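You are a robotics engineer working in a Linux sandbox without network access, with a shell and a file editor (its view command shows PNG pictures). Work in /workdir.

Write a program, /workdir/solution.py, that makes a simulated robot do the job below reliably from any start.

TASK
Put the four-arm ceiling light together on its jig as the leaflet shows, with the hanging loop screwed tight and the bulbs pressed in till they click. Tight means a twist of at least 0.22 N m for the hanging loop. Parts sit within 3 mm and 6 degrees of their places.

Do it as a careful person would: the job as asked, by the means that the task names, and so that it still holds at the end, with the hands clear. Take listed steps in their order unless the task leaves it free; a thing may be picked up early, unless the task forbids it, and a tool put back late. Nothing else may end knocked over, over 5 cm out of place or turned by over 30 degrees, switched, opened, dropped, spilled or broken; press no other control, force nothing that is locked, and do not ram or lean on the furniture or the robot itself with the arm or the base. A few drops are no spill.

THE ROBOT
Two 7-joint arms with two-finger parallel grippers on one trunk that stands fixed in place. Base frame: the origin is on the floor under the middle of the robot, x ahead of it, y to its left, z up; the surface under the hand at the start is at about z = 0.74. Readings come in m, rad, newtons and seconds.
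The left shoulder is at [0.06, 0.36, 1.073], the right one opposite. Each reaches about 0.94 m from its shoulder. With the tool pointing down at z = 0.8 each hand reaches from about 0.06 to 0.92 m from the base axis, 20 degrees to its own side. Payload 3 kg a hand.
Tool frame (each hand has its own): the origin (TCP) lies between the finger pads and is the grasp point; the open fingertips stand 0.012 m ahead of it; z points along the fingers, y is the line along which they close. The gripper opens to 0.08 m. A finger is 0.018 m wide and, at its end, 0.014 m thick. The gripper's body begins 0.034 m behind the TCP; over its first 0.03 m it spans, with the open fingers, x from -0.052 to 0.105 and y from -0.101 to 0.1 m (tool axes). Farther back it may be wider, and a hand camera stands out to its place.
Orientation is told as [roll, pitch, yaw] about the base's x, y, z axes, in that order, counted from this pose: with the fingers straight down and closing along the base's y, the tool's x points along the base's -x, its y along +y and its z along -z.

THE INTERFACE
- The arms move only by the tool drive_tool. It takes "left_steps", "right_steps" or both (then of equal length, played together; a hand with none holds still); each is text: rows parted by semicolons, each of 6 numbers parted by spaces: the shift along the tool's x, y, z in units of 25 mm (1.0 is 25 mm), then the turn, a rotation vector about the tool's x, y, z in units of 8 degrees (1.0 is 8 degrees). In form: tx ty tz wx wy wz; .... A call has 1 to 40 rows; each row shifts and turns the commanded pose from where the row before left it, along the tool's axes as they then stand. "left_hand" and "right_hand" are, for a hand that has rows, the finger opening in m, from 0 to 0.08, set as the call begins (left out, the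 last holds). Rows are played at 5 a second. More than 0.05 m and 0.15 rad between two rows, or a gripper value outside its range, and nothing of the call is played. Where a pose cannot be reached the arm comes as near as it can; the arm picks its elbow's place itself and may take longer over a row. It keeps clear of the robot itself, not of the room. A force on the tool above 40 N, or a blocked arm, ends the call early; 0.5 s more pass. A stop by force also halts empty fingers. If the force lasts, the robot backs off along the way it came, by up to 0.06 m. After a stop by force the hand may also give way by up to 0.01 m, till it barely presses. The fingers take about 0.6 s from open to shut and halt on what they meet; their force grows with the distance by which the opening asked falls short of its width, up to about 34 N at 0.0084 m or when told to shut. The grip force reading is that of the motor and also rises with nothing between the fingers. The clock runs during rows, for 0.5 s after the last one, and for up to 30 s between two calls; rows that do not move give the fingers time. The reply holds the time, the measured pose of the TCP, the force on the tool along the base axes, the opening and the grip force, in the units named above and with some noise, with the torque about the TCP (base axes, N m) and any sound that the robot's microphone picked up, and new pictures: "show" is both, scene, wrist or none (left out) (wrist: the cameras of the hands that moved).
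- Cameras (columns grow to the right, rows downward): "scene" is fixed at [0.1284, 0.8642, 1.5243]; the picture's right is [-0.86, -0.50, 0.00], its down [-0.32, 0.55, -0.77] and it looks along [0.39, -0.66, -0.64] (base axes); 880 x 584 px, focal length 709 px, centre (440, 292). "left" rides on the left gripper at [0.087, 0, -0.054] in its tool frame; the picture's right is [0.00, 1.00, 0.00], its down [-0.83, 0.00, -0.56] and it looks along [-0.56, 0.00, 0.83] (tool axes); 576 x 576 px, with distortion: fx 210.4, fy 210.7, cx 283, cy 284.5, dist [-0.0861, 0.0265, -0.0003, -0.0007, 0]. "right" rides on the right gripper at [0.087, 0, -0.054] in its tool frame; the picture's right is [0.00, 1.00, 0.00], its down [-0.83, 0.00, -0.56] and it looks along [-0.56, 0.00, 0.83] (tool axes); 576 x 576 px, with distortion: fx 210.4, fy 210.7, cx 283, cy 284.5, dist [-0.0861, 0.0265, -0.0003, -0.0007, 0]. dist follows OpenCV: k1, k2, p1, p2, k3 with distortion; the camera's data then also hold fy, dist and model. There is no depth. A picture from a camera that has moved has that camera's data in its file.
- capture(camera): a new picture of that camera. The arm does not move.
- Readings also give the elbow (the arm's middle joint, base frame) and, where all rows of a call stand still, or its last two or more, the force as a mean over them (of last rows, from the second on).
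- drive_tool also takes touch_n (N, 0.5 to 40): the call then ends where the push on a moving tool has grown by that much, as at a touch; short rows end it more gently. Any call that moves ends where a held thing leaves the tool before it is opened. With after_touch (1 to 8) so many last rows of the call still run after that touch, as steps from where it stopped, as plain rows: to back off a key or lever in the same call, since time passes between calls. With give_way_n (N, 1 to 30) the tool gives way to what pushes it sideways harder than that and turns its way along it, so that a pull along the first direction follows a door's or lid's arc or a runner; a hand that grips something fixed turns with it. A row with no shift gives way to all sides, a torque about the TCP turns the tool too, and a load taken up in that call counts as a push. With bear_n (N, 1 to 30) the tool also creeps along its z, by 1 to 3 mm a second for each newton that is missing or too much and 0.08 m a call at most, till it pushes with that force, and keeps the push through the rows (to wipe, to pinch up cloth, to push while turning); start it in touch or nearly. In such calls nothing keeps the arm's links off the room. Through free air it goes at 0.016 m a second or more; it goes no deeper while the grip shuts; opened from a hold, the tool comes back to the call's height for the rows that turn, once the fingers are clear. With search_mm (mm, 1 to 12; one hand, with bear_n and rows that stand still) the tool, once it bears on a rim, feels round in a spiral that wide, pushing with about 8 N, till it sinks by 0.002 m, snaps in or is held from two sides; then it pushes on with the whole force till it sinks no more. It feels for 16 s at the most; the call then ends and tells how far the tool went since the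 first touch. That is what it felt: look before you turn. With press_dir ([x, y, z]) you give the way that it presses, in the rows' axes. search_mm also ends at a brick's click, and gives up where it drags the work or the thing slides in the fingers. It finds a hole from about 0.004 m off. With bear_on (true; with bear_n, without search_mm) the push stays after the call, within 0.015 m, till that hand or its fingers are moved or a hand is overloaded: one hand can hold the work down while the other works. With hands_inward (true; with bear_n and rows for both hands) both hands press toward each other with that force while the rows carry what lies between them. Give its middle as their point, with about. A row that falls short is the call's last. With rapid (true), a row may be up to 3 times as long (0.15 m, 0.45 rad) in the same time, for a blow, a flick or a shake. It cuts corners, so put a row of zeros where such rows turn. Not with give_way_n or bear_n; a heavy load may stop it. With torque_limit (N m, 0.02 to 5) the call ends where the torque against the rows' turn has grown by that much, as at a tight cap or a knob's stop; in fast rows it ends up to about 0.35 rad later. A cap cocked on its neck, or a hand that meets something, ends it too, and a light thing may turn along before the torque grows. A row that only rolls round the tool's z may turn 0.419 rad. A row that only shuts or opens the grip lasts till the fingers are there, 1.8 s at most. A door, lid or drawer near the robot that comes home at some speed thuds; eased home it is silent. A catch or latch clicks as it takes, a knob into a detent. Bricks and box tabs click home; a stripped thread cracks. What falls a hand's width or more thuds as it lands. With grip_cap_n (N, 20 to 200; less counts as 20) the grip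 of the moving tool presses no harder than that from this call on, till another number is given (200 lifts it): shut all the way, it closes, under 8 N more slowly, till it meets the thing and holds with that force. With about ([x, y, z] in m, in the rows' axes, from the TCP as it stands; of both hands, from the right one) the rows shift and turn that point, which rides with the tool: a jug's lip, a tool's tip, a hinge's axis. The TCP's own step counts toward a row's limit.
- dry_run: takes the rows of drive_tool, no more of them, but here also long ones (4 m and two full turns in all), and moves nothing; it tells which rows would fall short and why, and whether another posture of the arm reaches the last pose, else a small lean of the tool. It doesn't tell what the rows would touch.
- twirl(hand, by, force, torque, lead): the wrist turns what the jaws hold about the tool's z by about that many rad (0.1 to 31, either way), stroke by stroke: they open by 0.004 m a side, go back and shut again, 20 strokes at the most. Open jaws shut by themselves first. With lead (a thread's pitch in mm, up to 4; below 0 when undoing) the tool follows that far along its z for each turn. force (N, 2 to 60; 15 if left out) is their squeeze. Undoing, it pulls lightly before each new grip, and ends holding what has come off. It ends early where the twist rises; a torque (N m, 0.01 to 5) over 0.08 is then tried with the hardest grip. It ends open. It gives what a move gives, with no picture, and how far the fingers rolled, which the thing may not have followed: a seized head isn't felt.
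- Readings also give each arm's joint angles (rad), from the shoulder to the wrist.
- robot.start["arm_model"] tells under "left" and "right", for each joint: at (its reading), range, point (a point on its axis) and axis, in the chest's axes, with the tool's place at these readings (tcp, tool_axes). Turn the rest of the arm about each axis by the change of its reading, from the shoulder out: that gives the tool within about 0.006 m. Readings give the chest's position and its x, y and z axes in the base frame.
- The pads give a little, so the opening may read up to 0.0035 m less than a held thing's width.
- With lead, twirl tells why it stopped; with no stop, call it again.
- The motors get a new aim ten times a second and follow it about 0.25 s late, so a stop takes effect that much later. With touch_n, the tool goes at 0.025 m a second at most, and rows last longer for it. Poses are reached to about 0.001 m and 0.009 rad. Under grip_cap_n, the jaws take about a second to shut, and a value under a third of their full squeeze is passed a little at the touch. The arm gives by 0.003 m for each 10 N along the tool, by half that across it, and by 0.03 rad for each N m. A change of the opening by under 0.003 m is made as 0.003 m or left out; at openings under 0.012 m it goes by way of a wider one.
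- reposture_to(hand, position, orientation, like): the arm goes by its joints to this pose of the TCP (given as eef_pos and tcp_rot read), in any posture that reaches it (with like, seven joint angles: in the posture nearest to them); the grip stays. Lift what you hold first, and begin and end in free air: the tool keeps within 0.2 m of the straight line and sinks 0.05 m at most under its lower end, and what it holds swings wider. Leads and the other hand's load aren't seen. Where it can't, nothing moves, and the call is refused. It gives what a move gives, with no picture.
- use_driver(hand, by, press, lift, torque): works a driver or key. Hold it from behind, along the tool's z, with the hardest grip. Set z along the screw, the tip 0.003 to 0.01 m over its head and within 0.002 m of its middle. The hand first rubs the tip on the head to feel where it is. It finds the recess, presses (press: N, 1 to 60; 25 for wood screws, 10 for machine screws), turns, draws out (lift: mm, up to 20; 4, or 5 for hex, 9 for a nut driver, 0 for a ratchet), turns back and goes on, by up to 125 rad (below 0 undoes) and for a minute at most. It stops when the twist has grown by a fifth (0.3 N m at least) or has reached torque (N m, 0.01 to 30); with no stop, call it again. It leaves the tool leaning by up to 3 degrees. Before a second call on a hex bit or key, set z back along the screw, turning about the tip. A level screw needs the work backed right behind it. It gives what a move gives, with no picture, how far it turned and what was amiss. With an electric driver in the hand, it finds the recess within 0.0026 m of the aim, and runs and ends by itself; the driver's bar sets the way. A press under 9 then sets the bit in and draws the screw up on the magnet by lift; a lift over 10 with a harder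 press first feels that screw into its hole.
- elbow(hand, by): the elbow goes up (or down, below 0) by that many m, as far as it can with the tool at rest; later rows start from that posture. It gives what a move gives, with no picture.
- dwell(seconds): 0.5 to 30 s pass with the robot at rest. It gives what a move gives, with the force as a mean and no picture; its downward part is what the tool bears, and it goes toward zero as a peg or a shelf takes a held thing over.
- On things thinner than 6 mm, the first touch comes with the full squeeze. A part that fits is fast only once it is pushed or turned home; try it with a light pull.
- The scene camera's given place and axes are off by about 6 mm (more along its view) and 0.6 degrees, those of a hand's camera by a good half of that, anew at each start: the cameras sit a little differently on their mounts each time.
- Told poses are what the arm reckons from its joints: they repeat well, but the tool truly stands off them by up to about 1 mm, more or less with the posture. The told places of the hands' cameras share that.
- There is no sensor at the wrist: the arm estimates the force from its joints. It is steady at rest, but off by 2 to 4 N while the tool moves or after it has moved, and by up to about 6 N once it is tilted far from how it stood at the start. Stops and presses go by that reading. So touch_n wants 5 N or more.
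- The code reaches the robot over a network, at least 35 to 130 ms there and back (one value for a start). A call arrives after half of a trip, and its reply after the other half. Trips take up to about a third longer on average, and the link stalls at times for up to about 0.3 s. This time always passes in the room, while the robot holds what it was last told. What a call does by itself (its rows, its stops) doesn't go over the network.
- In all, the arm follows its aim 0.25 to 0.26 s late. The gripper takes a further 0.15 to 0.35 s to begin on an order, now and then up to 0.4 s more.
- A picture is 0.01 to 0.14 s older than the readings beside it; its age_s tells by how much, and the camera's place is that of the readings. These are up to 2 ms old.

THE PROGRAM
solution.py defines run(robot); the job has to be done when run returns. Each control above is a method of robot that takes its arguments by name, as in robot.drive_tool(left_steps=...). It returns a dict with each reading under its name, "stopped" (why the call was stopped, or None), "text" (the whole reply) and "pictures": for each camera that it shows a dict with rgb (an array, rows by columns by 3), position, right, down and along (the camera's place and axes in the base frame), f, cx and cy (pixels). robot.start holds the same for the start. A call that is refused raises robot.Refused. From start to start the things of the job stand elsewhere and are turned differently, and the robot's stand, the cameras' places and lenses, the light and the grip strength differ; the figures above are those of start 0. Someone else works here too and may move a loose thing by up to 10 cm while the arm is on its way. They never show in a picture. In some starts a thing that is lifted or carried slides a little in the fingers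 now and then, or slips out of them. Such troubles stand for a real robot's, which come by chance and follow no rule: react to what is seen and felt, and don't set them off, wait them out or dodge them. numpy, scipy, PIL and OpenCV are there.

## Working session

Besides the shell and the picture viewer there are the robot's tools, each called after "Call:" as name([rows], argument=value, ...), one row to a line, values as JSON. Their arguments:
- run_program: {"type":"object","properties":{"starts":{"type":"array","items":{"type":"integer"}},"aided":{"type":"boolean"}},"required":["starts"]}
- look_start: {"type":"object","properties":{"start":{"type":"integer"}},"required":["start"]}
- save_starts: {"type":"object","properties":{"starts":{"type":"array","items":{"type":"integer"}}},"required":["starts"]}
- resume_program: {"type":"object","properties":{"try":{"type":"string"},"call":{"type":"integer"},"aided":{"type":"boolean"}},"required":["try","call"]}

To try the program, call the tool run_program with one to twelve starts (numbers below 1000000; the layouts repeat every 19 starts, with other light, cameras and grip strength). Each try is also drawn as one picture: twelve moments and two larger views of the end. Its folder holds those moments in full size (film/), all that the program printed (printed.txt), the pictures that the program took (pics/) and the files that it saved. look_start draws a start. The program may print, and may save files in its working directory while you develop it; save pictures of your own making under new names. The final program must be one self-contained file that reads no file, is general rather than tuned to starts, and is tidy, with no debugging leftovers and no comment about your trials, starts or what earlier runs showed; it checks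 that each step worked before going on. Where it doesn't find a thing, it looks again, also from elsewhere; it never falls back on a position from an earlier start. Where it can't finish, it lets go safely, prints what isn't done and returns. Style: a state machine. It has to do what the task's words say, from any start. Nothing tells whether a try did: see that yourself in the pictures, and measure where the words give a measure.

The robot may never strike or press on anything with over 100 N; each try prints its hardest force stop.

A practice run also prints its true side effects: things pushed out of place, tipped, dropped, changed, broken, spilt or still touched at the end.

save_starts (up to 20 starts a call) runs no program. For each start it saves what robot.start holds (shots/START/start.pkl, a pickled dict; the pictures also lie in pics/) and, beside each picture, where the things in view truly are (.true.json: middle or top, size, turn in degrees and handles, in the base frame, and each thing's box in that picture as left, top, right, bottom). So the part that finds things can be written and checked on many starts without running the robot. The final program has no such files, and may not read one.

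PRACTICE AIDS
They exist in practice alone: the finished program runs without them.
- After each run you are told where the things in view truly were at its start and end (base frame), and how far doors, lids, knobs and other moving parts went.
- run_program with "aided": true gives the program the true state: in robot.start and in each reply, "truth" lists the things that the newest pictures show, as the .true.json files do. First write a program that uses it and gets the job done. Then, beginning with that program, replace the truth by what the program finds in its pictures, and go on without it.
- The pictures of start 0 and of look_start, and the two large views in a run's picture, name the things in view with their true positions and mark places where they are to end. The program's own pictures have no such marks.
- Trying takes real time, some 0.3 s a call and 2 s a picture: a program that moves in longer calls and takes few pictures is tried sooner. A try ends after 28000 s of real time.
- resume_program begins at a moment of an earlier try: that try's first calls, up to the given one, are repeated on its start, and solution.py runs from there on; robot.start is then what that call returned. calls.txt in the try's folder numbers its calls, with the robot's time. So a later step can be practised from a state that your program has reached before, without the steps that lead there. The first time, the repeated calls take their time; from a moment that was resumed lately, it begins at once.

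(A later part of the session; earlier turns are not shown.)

Call:
run_program(starts=[84,85,86,87,88,89,90,91,92,93,94,95], aided=true)

```text
start 84: the program ran to its end; ended at 1926 s after 497 calls; force stops 0; side effects: none; picture: runs/036_start84/film.png
truly, at the start (base frame, m): light arm middle [0.612, 0.243, 0.777], turned -22.0 degrees; glass dish middle [0.583, -0.095, 0.747], turned -5.0 degrees; candle tube middle [0.645, -0.025, 0.76], turned 150.0 degrees; light arm middle [0.782, 0.289, 0.777], turned -138.0 degrees; glass dish middle [0.665, -0.413, 0.747], turned 91.0 degrees; candle tube middle [0.587, -0.415, 0.76], turned 19.0 degrees; light arm middle [0.617, 0.367, 0.777], turned -119.0 degrees; glass dish middle [0.77, -0.054, 0.747], turned 99.0 degrees; candle tube middle [0.777, 0.114, 0.76], turned -104.0 degrees; light arm middle [0.558, 0.026, 0.777], turned 117.0 degrees; glass dish middle [0.65, -0.187, 0.747], turned -85.0 degrees; candle tube middle [0.747, -0.252, 0.76], turned -82.0 degrees; brass column middle [0.924, 0.409, 0.783], turned -39.0 degrees; candle bulb middle [0.492, -0.233, 0.752], turned -71.0 degrees; candle bulb middle [0.892, -0.385, 0.752], turned 103.0 degrees; candle bulb middle [0.815, -0.267, 0.752], turned 56.0 degrees
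truly, at the end (base frame, m): light arm middle [0.8, 0.08, 0.812], turned 45.0 degrees; glass dish middle [0.583, -0.095, 0.747], turned -5.0 degrees; candle tube middle [0.481, 0.16, 0.76], turned -90.0 degrees; light arm middle [0.7, 0.08, 0.812], turned 135.0 degrees; glass dish middle [0.665, -0.413, 0.747], turned 91.0 degrees; candle tube middle [0.587, -0.415, 0.76], turned 19.0 degrees; light arm middle [0.7, -0.02, 0.812], turned -135.0 degrees; glass dish middle [0.741, -0.122, 0.747], turned 101.0 degrees; candle tube middle [0.796, 0.245, 0.752], turned -138.0 degrees; light arm middle [0.8, -0.02, 0.812], turned -45.0 degrees; glass dish middle [0.65, -0.187, 0.747], turned -85.0 degrees; candle tube middle [0.747, -0.252, 0.76], turned -82.0 degrees; brass column middle [0.75, 0.03, 0.841], turned -36.0 degrees; candle bulb middle [0.492, -0.233, 0.752], turned -71.0 degrees; candle bulb middle [0.892, -0.385, 0.752], turned 103.0 degrees; candle bulb middle [0.815, -0.267, 0.752], turned 56.0 degrees
The candle tube slipped out of the fingers.
The arm slipped out of the fingers.
The hanging loop slipped out of the fingers.
The hanging loop slipped out of the fingers.
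The hanging loop slipped out of the fingers.
The hanging loop is not seen on its seat.
Not done: 1 x hanging loop not fitted; 4 x dish not fitted; 4 x candle tube not fitted; 4 x bulb not fitted; the hanging loop is not tight.

start 85: the program ran to its end; ended at 2675 s after 813 calls; force stops 0; side effects: none; picture: runs/036_start85/film.png
truly, at the start (base frame, m): light arm middle [0.401, 0.179, 0.777], turned 161.0 degrees; glass dish middle [0.598, -0.28, 0.747], turned 137.0 degrees; candle tube middle [0.756, -0.129, 0.76], turned 24.0 degrees; light arm middle [0.564, 0.296, 0.777], turned 63.0 degrees; glass dish middle [0.884, -0.317, 0.747], turned -174.0 degrees; candle tube middle [0.598, 0.069, 0.76], turned -78.0 degrees; light arm middle [0.646, 0.255, 0.777], turned 76.0 degrees; glass dish middle [0.699, -0.253, 0.747], turned 83.0 degrees; candle tube middle [0.515, 0.091, 0.76], turned 142.0 degrees; light arm middle [0.849, 0.313, 0.777], turned 20.0 degrees; glass dish middle [0.412, -0.222, 0.747], turned -146.0 degrees; candle tube middle [0.467, -0.051, 0.76], turned -28.0 degrees; brass column middle [0.668, 0.077, 0.783], turned 86.0 degrees; candle bulb middle [0.812, -0.317, 0.752], turned -26.0 degrees; candle bulb middle [0.62, -0.383, 0.752], turned 153.0 degrees; candle bulb middle [0.486, -0.408, 0.752], turned 18.0 degrees
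truly, at the end (base frame, m): light arm middle [0.6, -0.07, 0.812], turned -135.0 degrees; glass dish middle [0.57, 0.064, 0.811], turned 92.0 degrees; candle tube middle [0.731, -0.1, 0.829], turned -51.0 degrees; light arm middle [0.7, -0.07, 0.812], turned -45.0 degrees; glass dish middle [0.569, -0.103, 0.811], turned -114.0 degrees; candle tube middle [0.732, 0.06, 0.829], turned 89.0 degrees; light arm middle [0.7, 0.03, 0.812], turned 45.0 degrees; glass dish middle [0.732, -0.101, 0.811], turned 112.0 degrees; candle tube middle [0.569, -0.102, 0.829], turned -148.0 degrees; light arm middle [0.601, 0.031, 0.812], turned 134.0 degrees; glass dish middle [0.732, 0.061, 0.811], turned 8.0 degrees; candle tube middle [0.571, 0.062, 0.829], turned 2.0 degrees; brass column middle [0.65, -0.02, 0.841], turned 132.0 degrees; candle bulb middle [0.731, -0.101, 0.868], turned -105.0 degrees; candle bulb middle [0.732, 0.061, 0.868], turned 75.0 degrees; candle bulb middle [0.569, -0.102, 0.868], turned -75.0 degrees
The candle tube slipped out of the fingers.
The arm slipped out of the fingers.
The arm slipped out of the fingers.
The hanging loop slipped out of the fingers.
The column slipped out of the fingers.
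The dish slipped out of the fingers.
The dish slipped out of the fingers.
The candle tube slipped out of the fingers.
The light is put together.

start 86: the program ran to its end; ended at 1969 s after 625 calls; force stops 0; side effects: none; picture: runs/036_start86/film.png
truly, at the start (base frame, m): light arm middle [0.715, 0.354, 0.777], turned -177.0 degrees; glass dish middle [0.599, -0.037, 0.747], turned -167.0 degrees; candle tube middle [0.771, -0.274, 0.76], turned 55.0 degrees; light arm middle [0.6, 0.06, 0.777], turned -12.0 degrees; glass dish middle [0.932, -0.382, 0.747], turned 28.0 degrees; candle tube middle [0.598, -0.337, 0.76], turned 125.0 degrees; light arm middle [0.778, 0.135, 0.777], turned 91.0 degrees; glass dish middle [0.511, -0.521, 0.747], turned -35.0 degrees; candle tube middle [0.662, -0.243, 0.76], turned 55.0 degrees; light arm middle [0.696, 0.206, 0.777], turned 88.0 degrees; glass dish middle [0.518, -0.163, 0.747], turned 73.0 degrees; candle tube middle [0.595, -0.172, 0.76], turned -89.0 degrees; brass column middle [0.575, 0.276, 0.783], turned 6.0 degrees; candle bulb middle [0.494, -0.265, 0.752], turned -54.0 degrees; candle bulb middle [0.535, -0.394, 0.752], turned 161.0 degrees; candle bulb middle [0.585, -0.267, 0.752], turned -136.0 degrees
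truly, at the end (base frame, m): light arm middle [0.75, -0.019, 0.812], turned 46.0 degrees; glass dish middle [0.781, 0.012, 0.811], turned 112.0 degrees; candle tube middle [0.62, 0.012, 0.829], turned 101.0 degrees; light arm middle [0.75, -0.12, 0.812], turned -45.0 degrees; glass dish middle [0.781, -0.151, 0.811], turned 58.0 degrees; candle tube middle [0.619, -0.151, 0.829], turned 20.0 degrees; light arm middle [0.65, -0.12, 0.812], turned -135.0 degrees; glass dish middle [0.619, 0.012, 0.811], turned 76.0 degrees; candle tube middle [0.78, -0.151, 0.829], turned 115.0 degrees; light arm middle [0.65, -0.019, 0.812], turned 135.0 degrees; glass dish middle [0.619, -0.151, 0.811], turned -61.0 degrees; candle tube middle [0.781, 0.012, 0.829], turned 147.0 degrees; brass column middle [0.7, -0.069, 0.841], turned -86.0 degrees; candle bulb middle [0.619, -0.151, 0.868], turned -90.0 degrees; candle bulb middle [0.619, 0.012, 0.868], turned 41.0 degrees; candle bulb middle [0.6, -0.179, 0.752], turned -119.0 degrees
The dish slipped out of the fingers.
The candle tube slipped out of the fingers.
The bulb slipped out of the fingers.
The bulb slipped out of the fingers.
Not done: 1 x bulb not fitted.

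start 87: the program ran to its end; ended at 2303 s after 768 calls; force stops 1, the hardest at 59 N; side effects: none; picture: runs/036_start87/film.png
truly, at the start (base frame, m): light arm middle [0.738, 0.386, 0.777], turned -128.0 degrees; glass dish middle [0.523, 0.085, 0.747], turned -65.0 degrees; candle tube middle [0.562, -0.34, 0.76], turned -67.0 degrees; light arm middle [0.471, 0.186, 0.777], turned -15.0 degrees; glass dish middle [0.631, -0.203, 0.747], turned 158.0 degrees; candle tube middle [0.734, -0.19, 0.76], turned -66.0 degrees; light arm middle [0.638, 0.41, 0.777], turned -85.0 degrees; glass dish middle [0.538, -0.061, 0.747], turned -12.0 degrees; candle tube middle [0.622, -0.335, 0.76], turned 75.0 degrees; light arm middle [0.946, 0.213, 0.777], turned 177.0 degrees; glass dish middle [0.642, -0.103, 0.747], turned 170.0 degrees; candle tube middle [0.511, -0.364, 0.76], turned -78.0 degrees; brass column middle [0.657, 0.227, 0.783], turned 64.0 degrees; candle bulb middle [0.447, -0.139, 0.752], turned 175.0 degrees; candle bulb middle [0.555, -0.188, 0.752], turned 6.0 degrees; candle bulb middle [0.659, -0.483, 0.752], turned -133.0 degrees
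truly, at the end (base frame, m): light arm middle [0.701, 0.03, 0.812], turned 44.0 degrees; glass dish middle [0.57, 0.062, 0.811], turned -80.0 degrees; candle tube middle [0.733, 0.061, 0.829], turned 173.0 degrees; light arm middle [0.6, -0.069, 0.812], turned -136.0 degrees; glass dish middle [0.569, -0.1, 0.811], turned 87.0 degrees; candle tube middle [0.57, 0.063, 0.829], turned -153.0 degrees; light arm middle [0.601, 0.031, 0.812], turned 134.0 degrees; glass dish middle [0.731, -0.101, 0.811], turned -29.0 degrees; candle tube middle [0.569, -0.1, 0.829], turned 90.0 degrees; light arm middle [0.7, -0.07, 0.812], turned -45.0 degrees; glass dish middle [0.733, 0.059, 0.811], turned -91.0 degrees; candle tube middle [0.731, -0.101, 0.829], turned -90.0 degrees; brass column middle [0.65, -0.019, 0.841], turned 95.0 degrees; candle bulb middle [0.57, 0.062, 0.868], turned -137.0 degrees; candle bulb middle [0.568, -0.1, 0.868], turned -75.0 degrees; candle bulb middle [0.733, 0.06, 0.868], turned -153.0 degrees
The dish slipped out of the fingers.
The hanging loop slipped out of the fingers.
The arm slipped out of the fingers.
The column slipped out of the fingers.
The candle tube slipped out of the fingers.
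The bulb slipped out of the fingers.
The bulb slipped out of the fingers.
The light is put together.

start 88: the program ran to its end; ended at 2028 s after 651 calls; force stops 0; side effects: none; picture: runs/036_start88/film.png
truly, at the start (base frame, m): light arm middle [0.543, 0.134, 0.777], turned -101.0 degrees; glass dish middle [0.741, 0.005, 0.747], turned 75.0 degrees; candle tube middle [0.538, -0.079, 0.76], turned 67.0 degrees; light arm middle [0.468, -0.006, 0.777], turned 65.0 degrees; glass dish middle [0.462, -0.159, 0.747], turned 68.0 degrees; candle tube middle [0.599, -0.233, 0.76], turned 130.0 degrees; light arm middle [0.714, 0.277, 0.777], turned 52.0 degrees; glass dish middle [0.713, -0.151, 0.747], turned 7.0 degrees; candle tube middle [0.645, -0.332, 0.76], turned -95.0 degrees; light arm middle [0.602, 0.331, 0.777], turned 133.0 degrees; glass dish middle [0.844, -0.467, 0.747], turned 123.0 degrees; candle tube middle [0.584, -0.309, 0.76], turned 88.0 degrees; brass column middle [0.738, 0.44, 0.783], turned -35.0 degrees; candle bulb middle [0.515, -0.247, 0.752], turned -58.0 degrees; candle bulb middle [0.504, -0.364, 0.752], turned -45.0 degrees; candle bulb middle [0.842, -0.332, 0.752], turned -27.0 degrees
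truly, at the end (base frame, m): light arm middle [0.701, 0.03, 0.812], turned 45.0 degrees; glass dish middle [0.732, 0.061, 0.811], turned 19.0 degrees; candle tube middle [0.732, 0.061, 0.829], turned 6.0 degrees; light arm middle [0.6, -0.069, 0.813], turned -135.0 degrees; glass dish middle [0.569, 0.061, 0.811], turned 113.0 degrees; candle tube middle [0.569, -0.1, 0.829], turned -111.0 degrees; light arm middle [0.6, 0.03, 0.812], turned 135.0 degrees; glass dish middle [0.57, -0.101, 0.811], turned 53.0 degrees; candle tube middle [0.731, -0.101, 0.829], turned -79.0 degrees; light arm middle [0.7, -0.07, 0.812], turned -45.0 degrees; glass dish middle [0.732, -0.101, 0.811], turned -12.0 degrees; candle tube middle [0.569, 0.061, 0.829], turned 118.0 degrees; brass column middle [0.65, -0.02, 0.841], turned -66.0 degrees; candle bulb middle [0.732, 0.061, 0.868], turned -23.0 degrees; candle bulb middle [0.731, -0.101, 0.868], turned -120.0 degrees; candle bulb middle [0.569, 0.061, 0.868], turned 84.0 degrees
The arm slipped out of the fingers.
The hanging loop slipped out of the fingers.
The dish slipped out of the fingers.
The bulb slipped out of the fingers.
The bulb slipped out of the fingers.
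The light is put together.

start 89: the program ran to its end; ended at 2496 s after 788 calls; force stops 0; side effects: none; picture: runs/036_start89/film.png
truly, at the start (base frame, m): light arm middle [0.613, 0.445, 0.777], turned -122.0 degrees; glass dish middle [0.475, -0.264, 0.747], turned 80.0 degrees; candle tube middle [0.528, -0.33, 0.76], turned 6.0 degrees; light arm middle [0.493, 0.126, 0.777], turned 171.0 degrees; glass dish middle [0.51, -0.031, 0.747], turned -16.0 degrees; candle tube middle [0.791, 0.118, 0.76], turned 78.0 degrees; light arm middle [0.734, 0.207, 0.777], turned -71.0 degrees; glass dish middle [0.934, -0.245, 0.747], turned -52.0 degrees; candle tube middle [0.917, -0.351, 0.76], turned -73.0 degrees; light arm middle [0.734, 0.52, 0.777], turned -64.0 degrees; glass dish middle [0.705, -0.203, 0.747], turned -112.0 degrees; candle tube middle [0.574, -0.141, 0.76], turned 127.0 degrees; brass column middle [0.918, 0.379, 0.783], turned -41.0 degrees; candle bulb middle [0.693, -0.055, 0.752], turned 11.0 degrees; candle bulb middle [0.789, -0.075, 0.752], turned 59.0 degrees; candle bulb middle [0.654, -0.127, 0.752], turned 64.0 degrees
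truly, at the end (base frame, m): light arm middle [0.65, 0.131, 0.812], turned 135.0 degrees; glass dish middle [0.62, 0.163, 0.811], turned -77.0 degrees; candle tube middle [0.617, 0.0, 0.829], turned 138.0 degrees; light arm middle [0.75, 0.03, 0.812], turned -45.0 degrees; glass dish middle [0.617, 0.001, 0.811], turned -9.0 degrees; candle tube middle [0.783, 0.161, 0.829], turned 122.0 degrees; light arm middle [0.751, 0.13, 0.812], turned 45.0 degrees; glass dish middle [0.783, 0.16, 0.811], turned 158.0 degrees; candle tube middle [0.62, 0.162, 0.829], turned 76.0 degrees; light arm middle [0.649, 0.031, 0.812], turned -136.0 degrees; glass dish middle [0.782, -0.001, 0.811], turned 3.0 degrees; candle tube middle [0.782, -0.001, 0.829], turned -105.0 degrees; brass column middle [0.7, 0.08, 0.841], turned -118.0 degrees; candle bulb middle [0.62, 0.162, 0.868], turned 42.0 degrees; candle bulb middle [0.781, -0.001, 0.868], turned -89.0 degrees; candle bulb middle [0.617, 0.001, 0.868], turned -92.0 degrees
The bulb slipped out of the fingers.
The hanging loop slipped out of the fingers.
The hanging loop slipped out of the fingers.
The dish slipped out of the fingers.
The dish slipped out of the fingers.
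The dish slipped out of the fingers.
The candle tube slipped out of the fingers.
The light is put together.

start 90: the program ran to its end; ended at 2260 s after 737 calls; force stops 0; side effects: none; picture: runs/036_start90/film.png
truly, at the start (base frame, m): light arm middle [0.713, 0.201, 0.777], turned -160.0 degrees; glass dish middle [0.518, -0.173, 0.747], turned -158.0 degrees; candle tube middle [0.525, -0.044, 0.76], turned 58.0 degrees; light arm middle [0.492, 0.097, 0.777], turned 31.0 degrees; glass dish middle [0.358, -0.226, 0.747], turned -93.0 degrees; candle tube middle [0.765, -0.016, 0.76], turned 176.0 degrees; light arm middle [0.669, 0.279, 0.777], turned 165.0 degrees; glass dish middle [0.856, -0.29, 0.747], turned -179.0 degrees; candle tube middle [0.734, -0.498, 0.76], turned 77.0 degrees; light arm middle [0.461, 0.319, 0.777], turned -120.0 degrees; glass dish middle [0.707, -0.212, 0.747], turned -73.0 degrees; candle tube middle [0.593, 0.042, 0.76], turned 74.0 degrees; brass column middle [0.609, 0.366, 0.783], turned -86.0 degrees; candle bulb middle [0.736, -0.134, 0.752], turned 49.0 degrees; candle bulb middle [0.723, -0.418, 0.752], turned -113.0 degrees; candle bulb middle [0.521, -0.317, 0.752], turned -167.0 degrees
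truly, at the end (base frame, m): light arm middle [0.7, 0.08, 0.812], turned 45.0 degrees; glass dish middle [0.731, 0.111, 0.811], turned 23.0 degrees; candle tube middle [0.731, -0.052, 0.829], turned 44.0 degrees; light arm middle [0.6, 0.081, 0.812], turned 134.0 degrees; glass dish middle [0.57, 0.113, 0.811], turned -18.0 degrees; candle tube middle [0.569, 0.113, 0.829], turned 40.0 degrees; light arm middle [0.6, -0.02, 0.812], turned -136.0 degrees; glass dish middle [0.568, -0.051, 0.811], turned -149.0 degrees; candle tube middle [0.568, -0.051, 0.829], turned 47.0 degrees; light arm middle [0.699, -0.021, 0.812], turned -46.0 degrees; glass dish middle [0.73, -0.053, 0.811], turned -45.0 degrees; candle tube middle [0.731, 0.111, 0.829], turned 166.0 degrees; brass column middle [0.65, 0.031, 0.841], turned 138.0 degrees; candle bulb middle [0.57, 0.112, 0.868], turned 44.0 degrees; candle bulb middle [0.731, 0.111, 0.868], turned 105.0 degrees; candle bulb middle [0.73, -0.053, 0.868], turned 144.0 degrees
The candle tube slipped out of the fingers.
The arm slipped out of the fingers.
The arm slipped out of the fingers.
The column slipped out of the fingers.
The column slipped out of the fingers.
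The bulb slipped out of the fingers.
The light is put together.

start 91: the program ran to its end; ended at 2205 s after 690 calls; force stops 0; side effects: none; picture: runs/036_start91/film.png
truly, at the start (base frame, m): light arm middle [0.663, 0.366, 0.777], turned -23.0 degrees; glass dish middle [0.598, 0.115, 0.747], turned -149.0 degrees; candle tube middle [0.644, -0.004, 0.76], turned -65.0 degrees; light arm middle [0.492, 0.397, 0.777], turned 58.0 degrees; glass dish middle [0.736, -0.143, 0.747], turned -79.0 degrees; candle tube middle [0.49, 0.058, 0.76], turned 32.0 degrees; light arm middle [0.525, 0.574, 0.777], turned -3.0 degrees; glass dish middle [0.798, 0.099, 0.747], turned -176.0 degrees; candle tube middle [0.852, -0.177, 0.76], turned 108.0 degrees; light arm middle [0.79, 0.338, 0.777], turned -61.0 degrees; glass dish middle [0.542, -0.067, 0.747], turned -177.0 degrees; candle tube middle [0.566, -0.242, 0.76], turned -178.0 degrees; brass column middle [0.767, 0.544, 0.783], turned 89.0 degrees; candle bulb middle [0.772, 0.007, 0.752], turned -163.0 degrees; candle bulb middle [0.874, -0.362, 0.752], turned 113.0 degrees; candle bulb middle [0.496, -0.163, 0.752], turned -135.0 degrees
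truly, at the end (base frame, m): light arm middle [0.751, 0.18, 0.812], turned 44.0 degrees; glass dish middle [0.621, 0.214, 0.811], turned -54.0 degrees; candle tube middle [0.619, 0.049, 0.829], turned 10.0 degrees; light arm middle [0.651, 0.181, 0.812], turned 134.0 degrees; glass dish middle [0.619, 0.049, 0.811], turned 175.0 degrees; candle tube middle [0.783, 0.21, 0.829], turned -103.0 degrees; light arm middle [0.65, 0.08, 0.812], turned -135.0 degrees; glass dish middle [0.783, 0.21, 0.811], turned 168.0 degrees; candle tube middle [0.621, 0.213, 0.829], turned 46.0 degrees; light arm middle [0.75, 0.08, 0.812], turned -45.0 degrees; glass dish middle [0.781, 0.049, 0.811], turned -176.0 degrees; candle tube middle [0.781, 0.049, 0.829], turned -28.0 degrees; brass column middle [0.7, 0.13, 0.841], turned 58.0 degrees; candle bulb middle [0.619, 0.049, 0.868], turned -75.0 degrees; candle bulb middle [0.781, 0.049, 0.868], turned -120.0 degrees; candle bulb middle [0.621, 0.213, 0.868], turned 95.0 degrees
The arm slipped out of the fingers.
The dish slipped out of the fingers.
The dish slipped out of the fingers.
The bulb slipped out of the fingers.
The bulb slipped out of the fingers.
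The light is put together.

start 92: the program ran to its end; ended at 2253 s after 722 calls; force stops 0; side effects: none; picture: runs/036_start92/film.png
truly, at the start (base frame, m): light arm middle [0.63, 0.423, 0.777], turned -11.0 degrees; glass dish middle [0.595, -0.261, 0.747], turned -116.0 degrees; candle tube middle [0.558, -0.118, 0.76], turned -156.0 degrees; light arm middle [0.526, 0.346, 0.777], turned -7.0 degrees; glass dish middle [0.589, -0.369, 0.747], turned -58.0 degrees; candle tube middle [0.577, 0.048, 0.76], turned -82.0 degrees; light arm middle [0.805, 0.332, 0.777], turned -175.0 degrees; glass dish middle [0.74, -0.082, 0.747], turned -53.0 degrees; candle tube middle [0.933, -0.314, 0.76], turned -167.0 degrees; light arm middle [0.756, 0.195, 0.777], turned 107.0 degrees; glass dish middle [0.802, -0.2, 0.747], turned -85.0 degrees; candle tube middle [0.481, -0.334, 0.76], turned -144.0 degrees; brass column middle [0.352, 0.186, 0.783], turned -82.0 degrees; candle bulb middle [0.695, -0.393, 0.752], turned -99.0 degrees; candle bulb middle [0.638, -0.146, 0.752], turned -69.0 degrees; candle bulb middle [0.548, -0.059, 0.752], turned -101.0 degrees
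truly, at the end (base frame, m): light arm middle [0.701, 0.13, 0.812], turned 44.0 degrees; glass dish middle [0.568, 0.001, 0.811], turned 140.0 degrees; candle tube middle [0.568, 0.001, 0.829], turned -83.0 degrees; light arm middle [0.599, 0.031, 0.812], turned -136.0 degrees; glass dish middle [0.732, 0.161, 0.811], turned 3.0 degrees; candle tube middle [0.731, -0.002, 0.829], turned -127.0 degrees; light arm middle [0.6, 0.131, 0.812], turned 134.0 degrees; glass dish middle [0.569, 0.163, 0.811], turned 94.0 degrees; candle tube middle [0.57, 0.163, 0.829], turned 178.0 degrees; light arm middle [0.699, 0.03, 0.812], turned -46.0 degrees; glass dish middle [0.731, -0.001, 0.811], turned 126.0 degrees; candle tube middle [0.732, 0.16, 0.829], turned -152.0 degrees; brass column middle [0.65, 0.08, 0.841], turned 96.0 degrees; candle bulb middle [0.732, 0.16, 0.868], turned 90.0 degrees; candle bulb middle [0.57, 0.162, 0.868], turned 95.0 degrees; candle bulb middle [0.568, 0.001, 0.868], turned -75.0 degrees
The arm slipped out of the fingers.
The arm slipped out of the fingers.
The candle tube slipped out of the fingers.
The candle tube slipped out of the fingers.
The bulb slipped out of the fingers.
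The light is put together.

start 93: the program ran to its end; ended at 2263 s after 726 calls; force stops 0; side effects: none; picture: runs/036_start93/film.png
truly, at the start (base frame, m): light arm middle [0.877, 0.443, 0.777], turned 174.0 degrees; glass dish middle [0.552, 0.037, 0.747], turned 57.0 degrees; candle tube middle [0.498, 0.306, 0.76], turned -173.0 degrees; light arm middle [0.636, 0.266, 0.777], turned -68.0 degrees; glass dish middle [0.938, -0.278, 0.747], turned -35.0 degrees; candle tube middle [0.474, -0.001, 0.76], turned 121.0 degrees; light arm middle [0.75, 0.408, 0.777], turned 121.0 degrees; glass dish middle [0.663, -0.122, 0.747], turned 109.0 degrees; candle tube middle [0.69, 0.023, 0.76], turned -106.0 degrees; light arm middle [0.574, 0.501, 0.777], turned -169.0 degrees; glass dish middle [0.569, -0.355, 0.747], turned -170.0 degrees; candle tube middle [0.671, -0.044, 0.76], turned 66.0 degrees; brass column middle [0.861, 0.539, 0.783], turned -142.0 degrees; candle bulb middle [0.468, -0.161, 0.752], turned -9.0 degrees; candle bulb middle [0.666, -0.316, 0.752], turned 8.0 degrees; candle bulb middle [0.858, -0.194, 0.752], turned -55.0 degrees
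truly, at the end (base frame, m): light arm middle [0.65, 0.08, 0.812], turned -135.0 degrees; glass dish middle [0.619, 0.05, 0.811], turned 102.0 degrees; candle tube middle [0.781, 0.049, 0.829], turned 82.0 degrees; light arm middle [0.75, 0.08, 0.812], turned -45.0 degrees; glass dish middle [0.781, 0.049, 0.811], turned 41.0 degrees; candle tube middle [0.781, 0.212, 0.829], turned -43.0 degrees; light arm middle [0.75, 0.18, 0.812], turned 45.0 degrees; glass dish middle [0.781, 0.211, 0.811], turned -90.0 degrees; candle tube middle [0.619, 0.05, 0.829], turned 136.0 degrees; light arm middle [0.651, 0.181, 0.812], turned 134.0 degrees; glass dish middle [0.62, 0.214, 0.811], turned -80.0 degrees; candle tube middle [0.621, 0.213, 0.829], turned -39.0 degrees; brass column middle [0.701, 0.13, 0.841], turned 66.0 degrees; candle bulb middle [0.62, 0.213, 0.868], turned 111.0 degrees; candle bulb middle [0.619, 0.05, 0.868], turned -75.0 degrees; candle bulb middle [0.781, 0.049, 0.868], turned -120.0 degrees
The arm slipped out of the fingers.
The arm slipped out of the fingers.
The hanging loop slipped out of the fingers.
The hanging loop slipped out of the fingers.
The candle tube slipped out of the fingers.
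The bulb slipped out of the fingers.
The bulb slipped out of the fingers.
The light is put together.

start 94: the program ran to its end; ended at 2000 s after 639 calls; force stops 0; side effects: none; picture: runs/036_start94/film.png
truly, at the start (base frame, m): light arm middle [0.452, 0.146, 0.777], turned 102.0 degrees; glass dish middle [0.706, -0.122, 0.747], turned -158.0 degrees; candle tube middle [0.649, -0.353, 0.76], turned -115.0 degrees; light arm middle [0.578, 0.076, 0.777], turned -82.0 degrees; glass dish middle [0.935, -0.25, 0.747], turned -120.0 degrees; candle tube middle [0.489, 0.016, 0.76], turned 23.0 degrees; light arm middle [0.734, 0.168, 0.777], turned 4.0 degrees; glass dish middle [0.516, -0.062, 0.747], turned -137.0 degrees; candle tube middle [0.626, -0.119, 0.76], turned 101.0 degrees; light arm middle [0.584, 0.239, 0.777], turned 51.0 degrees; glass dish middle [0.44, -0.23, 0.747], turned -134.0 degrees; candle tube middle [0.622, -0.285, 0.76], turned -45.0 degrees; brass column middle [0.853, 0.402, 0.783], turned -48.0 degrees; candle bulb middle [0.726, -0.415, 0.752], turned 99.0 degrees; candle bulb middle [0.803, -0.18, 0.752], turned 35.0 degrees; candle bulb middle [0.754, -0.278, 0.752], turned 1.0 degrees
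truly, at the end (base frame, m): light arm middle [0.651, 0.081, 0.812], turned 135.0 degrees; glass dish middle [0.78, -0.052, 0.811], turned 22.0 degrees; candle tube middle [0.619, -0.051, 0.829], turned -100.0 degrees; light arm middle [0.75, -0.021, 0.812], turned -46.0 degrees; glass dish middle [0.782, 0.11, 0.811], turned -135.0 degrees; candle tube middle [0.78, -0.052, 0.829], turned 19.0 degrees; light arm middle [0.649, -0.02, 0.812], turned -135.0 degrees; glass dish middle [0.621, 0.112, 0.811], turned 74.0 degrees; candle tube middle [0.783, 0.11, 0.829], turned 136.0 degrees; light arm middle [0.751, 0.08, 0.812], turned 44.0 degrees; glass dish middle [0.619, -0.051, 0.811], turned 137.0 degrees; candle tube middle [0.62, 0.112, 0.829], turned 0.0 degrees; brass column middle [0.7, 0.03, 0.841], turned -125.0 degrees; candle bulb middle [0.611, -0.004, 0.752], turned 173.0 degrees; candle bulb middle [0.78, -0.052, 0.868], turned -135.0 degrees; candle bulb middle [0.618, -0.051, 0.868], turned -90.0 degrees
The candle tube slipped out of the fingers.
The bulb slipped out of the fingers.
The bulb slipped out of the fingers.
Not done: 1 x bulb not fitted.

start 95: the program ran to its end; ended at 1434 s after 464 calls; force stops 0; side effects: none; picture: runs/036_start95/film.png
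truly, at the start (base frame, m): light arm middle [0.47, 0.331, 0.777], turned -15.0 degrees; glass dish middle [0.458, -0.032, 0.747], turned 61.0 degrees; candle tube middle [0.472, 0.18, 0.76], turned -149.0 degrees; light arm middle [0.613, 0.561, 0.777], turned -141.0 degrees; glass dish middle [0.56, -0.207, 0.747], turned -89.0 degrees; candle tube middle [0.575, -0.275, 0.76], turned -53.0 degrees; light arm middle [0.789, 0.341, 0.777], turned -109.0 degrees; glass dish middle [0.615, -0.041, 0.747], turned 99.0 degrees; candle tube middle [0.565, 0.112, 0.76], turned 23.0 degrees; light arm middle [0.586, 0.22, 0.777], turned 39.0 degrees; glass dish middle [0.773, -0.092, 0.747], turned -81.0 degrees; candle tube middle [0.553, -0.374, 0.76], turned 140.0 degrees; brass column middle [0.695, 0.381, 0.783], turned 11.0 degrees; candle bulb middle [0.731, -0.01, 0.752], turned 118.0 degrees; candle bulb middle [0.718, -0.186, 0.752], turned 100.0 degrees; candle bulb middle [0.883, -0.139, 0.752], turned -10.0 degrees
truly, at the end (base frame, m): light arm middle [0.75, 0.079, 0.812], turned -46.0 degrees; glass dish middle [0.618, 0.05, 0.811], turned 31.0 degrees; candle tube middle [0.619, 0.05, 0.829], turned -164.0 degrees; light arm middle [0.65, 0.18, 0.812], turned 135.0 degrees; glass dish middle [0.781, 0.21, 0.811], turned 15.0 degrees; candle tube middle [0.619, 0.212, 0.829], turned 112.0 degrees; light arm middle [0.65, 0.081, 0.812], turned -136.0 degrees; glass dish middle [0.62, 0.211, 0.811], turned -51.0 degrees; candle tube middle [0.607, 0.081, 0.752], turned 116.0 degrees; light arm middle [0.75, 0.18, 0.812], turned 45.0 degrees; glass dish middle [0.78, 0.048, 0.811], turned -66.0 degrees; candle tube middle [0.781, 0.048, 0.829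], turned -51.0 degrees; brass column middle [0.7, 0.13, 0.841], turned -5.0 degrees; candle bulb middle [0.379, 0.08, 0.752], turned -105.0 degrees; candle bulb middle [0.718, -0.186, 0.752], turned 100.0 degrees; candle bulb middle [0.883, -0.139, 0.752], turned -10.0 degrees
The hanging loop slipped out of the fingers.
The candle tube slipped out of the fingers.
The candle tube slipped out of the fingers.
Not done: 1 x candle tube not fitted; 4 x bulb not fitted.
```

```bash
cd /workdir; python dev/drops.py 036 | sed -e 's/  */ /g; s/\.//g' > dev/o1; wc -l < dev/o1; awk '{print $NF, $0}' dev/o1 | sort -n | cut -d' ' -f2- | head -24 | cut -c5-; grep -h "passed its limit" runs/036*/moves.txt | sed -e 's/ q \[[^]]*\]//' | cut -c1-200
```

```text
66
start84 259 inj LOOP SEAT from [ 2 412] to [0 0] at [-16 62] 148 r 64 landed [-37 82] r 90
start94 585 inj BULB SEAT from [-240 -66] to [81 81] at [-204 -8] 93 r 204 landed [-90 -32] r 96
start90 285 inj COLUMN SEAT from [ 5 222] to [0 0] at [13 85] 207 r 86 landed [16 97] r 98
start91 124 inj ARM SEAT from [ 90 208] to [-81 -81] at [-129 -56] 167 r 141 landed [-103 -5] r 103
start95 376 inj TUBE SEAT from [-135 -19] to [-81 -81] at [-86 -78] 173 r 116 landed [-93 -50] r 105
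start84 119 inj ARM SEAT from [-192 -4] to [-81 81] at [-130 58] 117 r 142 landed [-111 20] r 113
start86 490 inj BULB SEAT from [-166 -323] to [ 81 -81] at [ -0 -163] 104 r 163 landed [ 19 -116] r 118
start85 236 inj COLUMN ASIDE from [17 97] to [-251 200] at [-44 138] 147 r 145 landed [-35 113] r 119
start92 105 NAT ARM SEAT from [106 115] to [-81 81] at [ 77 160] 123 r 177 landed [ 11 120] r 121
start87 250 inj COLUMN SEAT from [ 6 247] to [0 0] at [ 25 125] 206 r 127 landed [ 47 121] r 130
start87 98 inj LOOP ASIDE from [26 61] to [-219 40] at [-113 77] 81 r 137 landed [-132 32] r 135
start86 53 inj DISH ASIDE from [-102 33] to [-260 271] at [-126 91] 71 r 156 landed [-126 59] r 139
start86 84 inj TUBE ASIDE from [-106 -101] to [ -0 -269] at [ -87 -122] 94 r 150 landed [ -94 -112] r 146
start89 417 inj DISH SEAT from [ 9 -278] to [ 82 -81] at [ 77 -122] 134 r 144 landed [ 65 -132] r 147
start86 531 inj BULB ASIDE from [-115 -197] to [-255 -275] at [-136 -172] 49 r 220 landed [-100 -109] r 148
start89 533 inj TUBE SEAT from [-126 -222] to [81 82] at [-164 -45] 104 r 170 landed [-114 -110] r 158
start92 433 inj TUBE SEAT from [ -92 -200] to [-81 81] at [-129 67] 152 r 145 landed [-127 102] r 163
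start88 332 inj DISH SEAT from [ -9 179] to [ 81 -81] at [-156 -63] 128 r 168 landed [-164 -37] r 168
start90 166 NAT ARM SEAT from [-158 68] to [81 81] at [-121 90] 101 r 151 landed [-153 70] r 168
start89 364 inj DISH SEAT from [-225 -344] to [81 82] at [-167 30] 90 r 170 landed [-170 6] r 170
start91 531 inj BULB SEAT from [ 113 -196] to [ 81 -81] at [ 85 -98] 163 r 130 landed [ 64 -157] r 170
start85 82 inj TUBE ASIDE from [-52 89] to [-191 260] at [-65 121] 128 r 137 landed [-62 159] r 171
start90 120 inj TUBE ASIDE from [-56 12] to [-189 -131] at [-152 -112] 74 r 189 landed [-143 -93] r 171
start88 103 inj ARM SEAT from [-49 351] to [-81 -81] at [-142 132] 106 r 194 landed [-93 146] r 173
[  58  246.4] drive r 40 {'right_hand': 0.0185} -> [638.2  -9.3 902.1] [ -1.6 -11.5  94.5] F [0.4 2.5 0.1] T [0.0, -0.17, 0.08] w 18.7 ['stopped in row 40 (right hand): the force on the tool passed it
```

```bash
cd /workdir; ls; ls runs | tail -20; cat dev/faults.txt; wc -l src/*.py
```

```text
dev
pics
runs
shots
solution.py
src
start0
035_start76
035_start77
035_start78
035_start79
035_start80
035_start81
035_start82
035_start83
036_start84
036_start85
036_start86
036_start87
036_start88
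036_start89
036_start90
036_start91
036_start92
036_start93
036_start94
036_start95
dict(ARM=.2,COLUMN=.4,LOOP=.5,DISH=.2,TUBE=.2,BULB=.2,seed=36,early=.2)
   104 src/a_head.py
   176 src/b_solids.py
    68 src/c_parts.py
   194 src/d_view.py
   114 src/e_fit.py
   306 src/f_find.py
   168 src/g_hand.py
   246 src/h_space.py
   372 src/i_plan.py
   216 src/j_bench.py
   568 src/z_run.py
  2532 total
```

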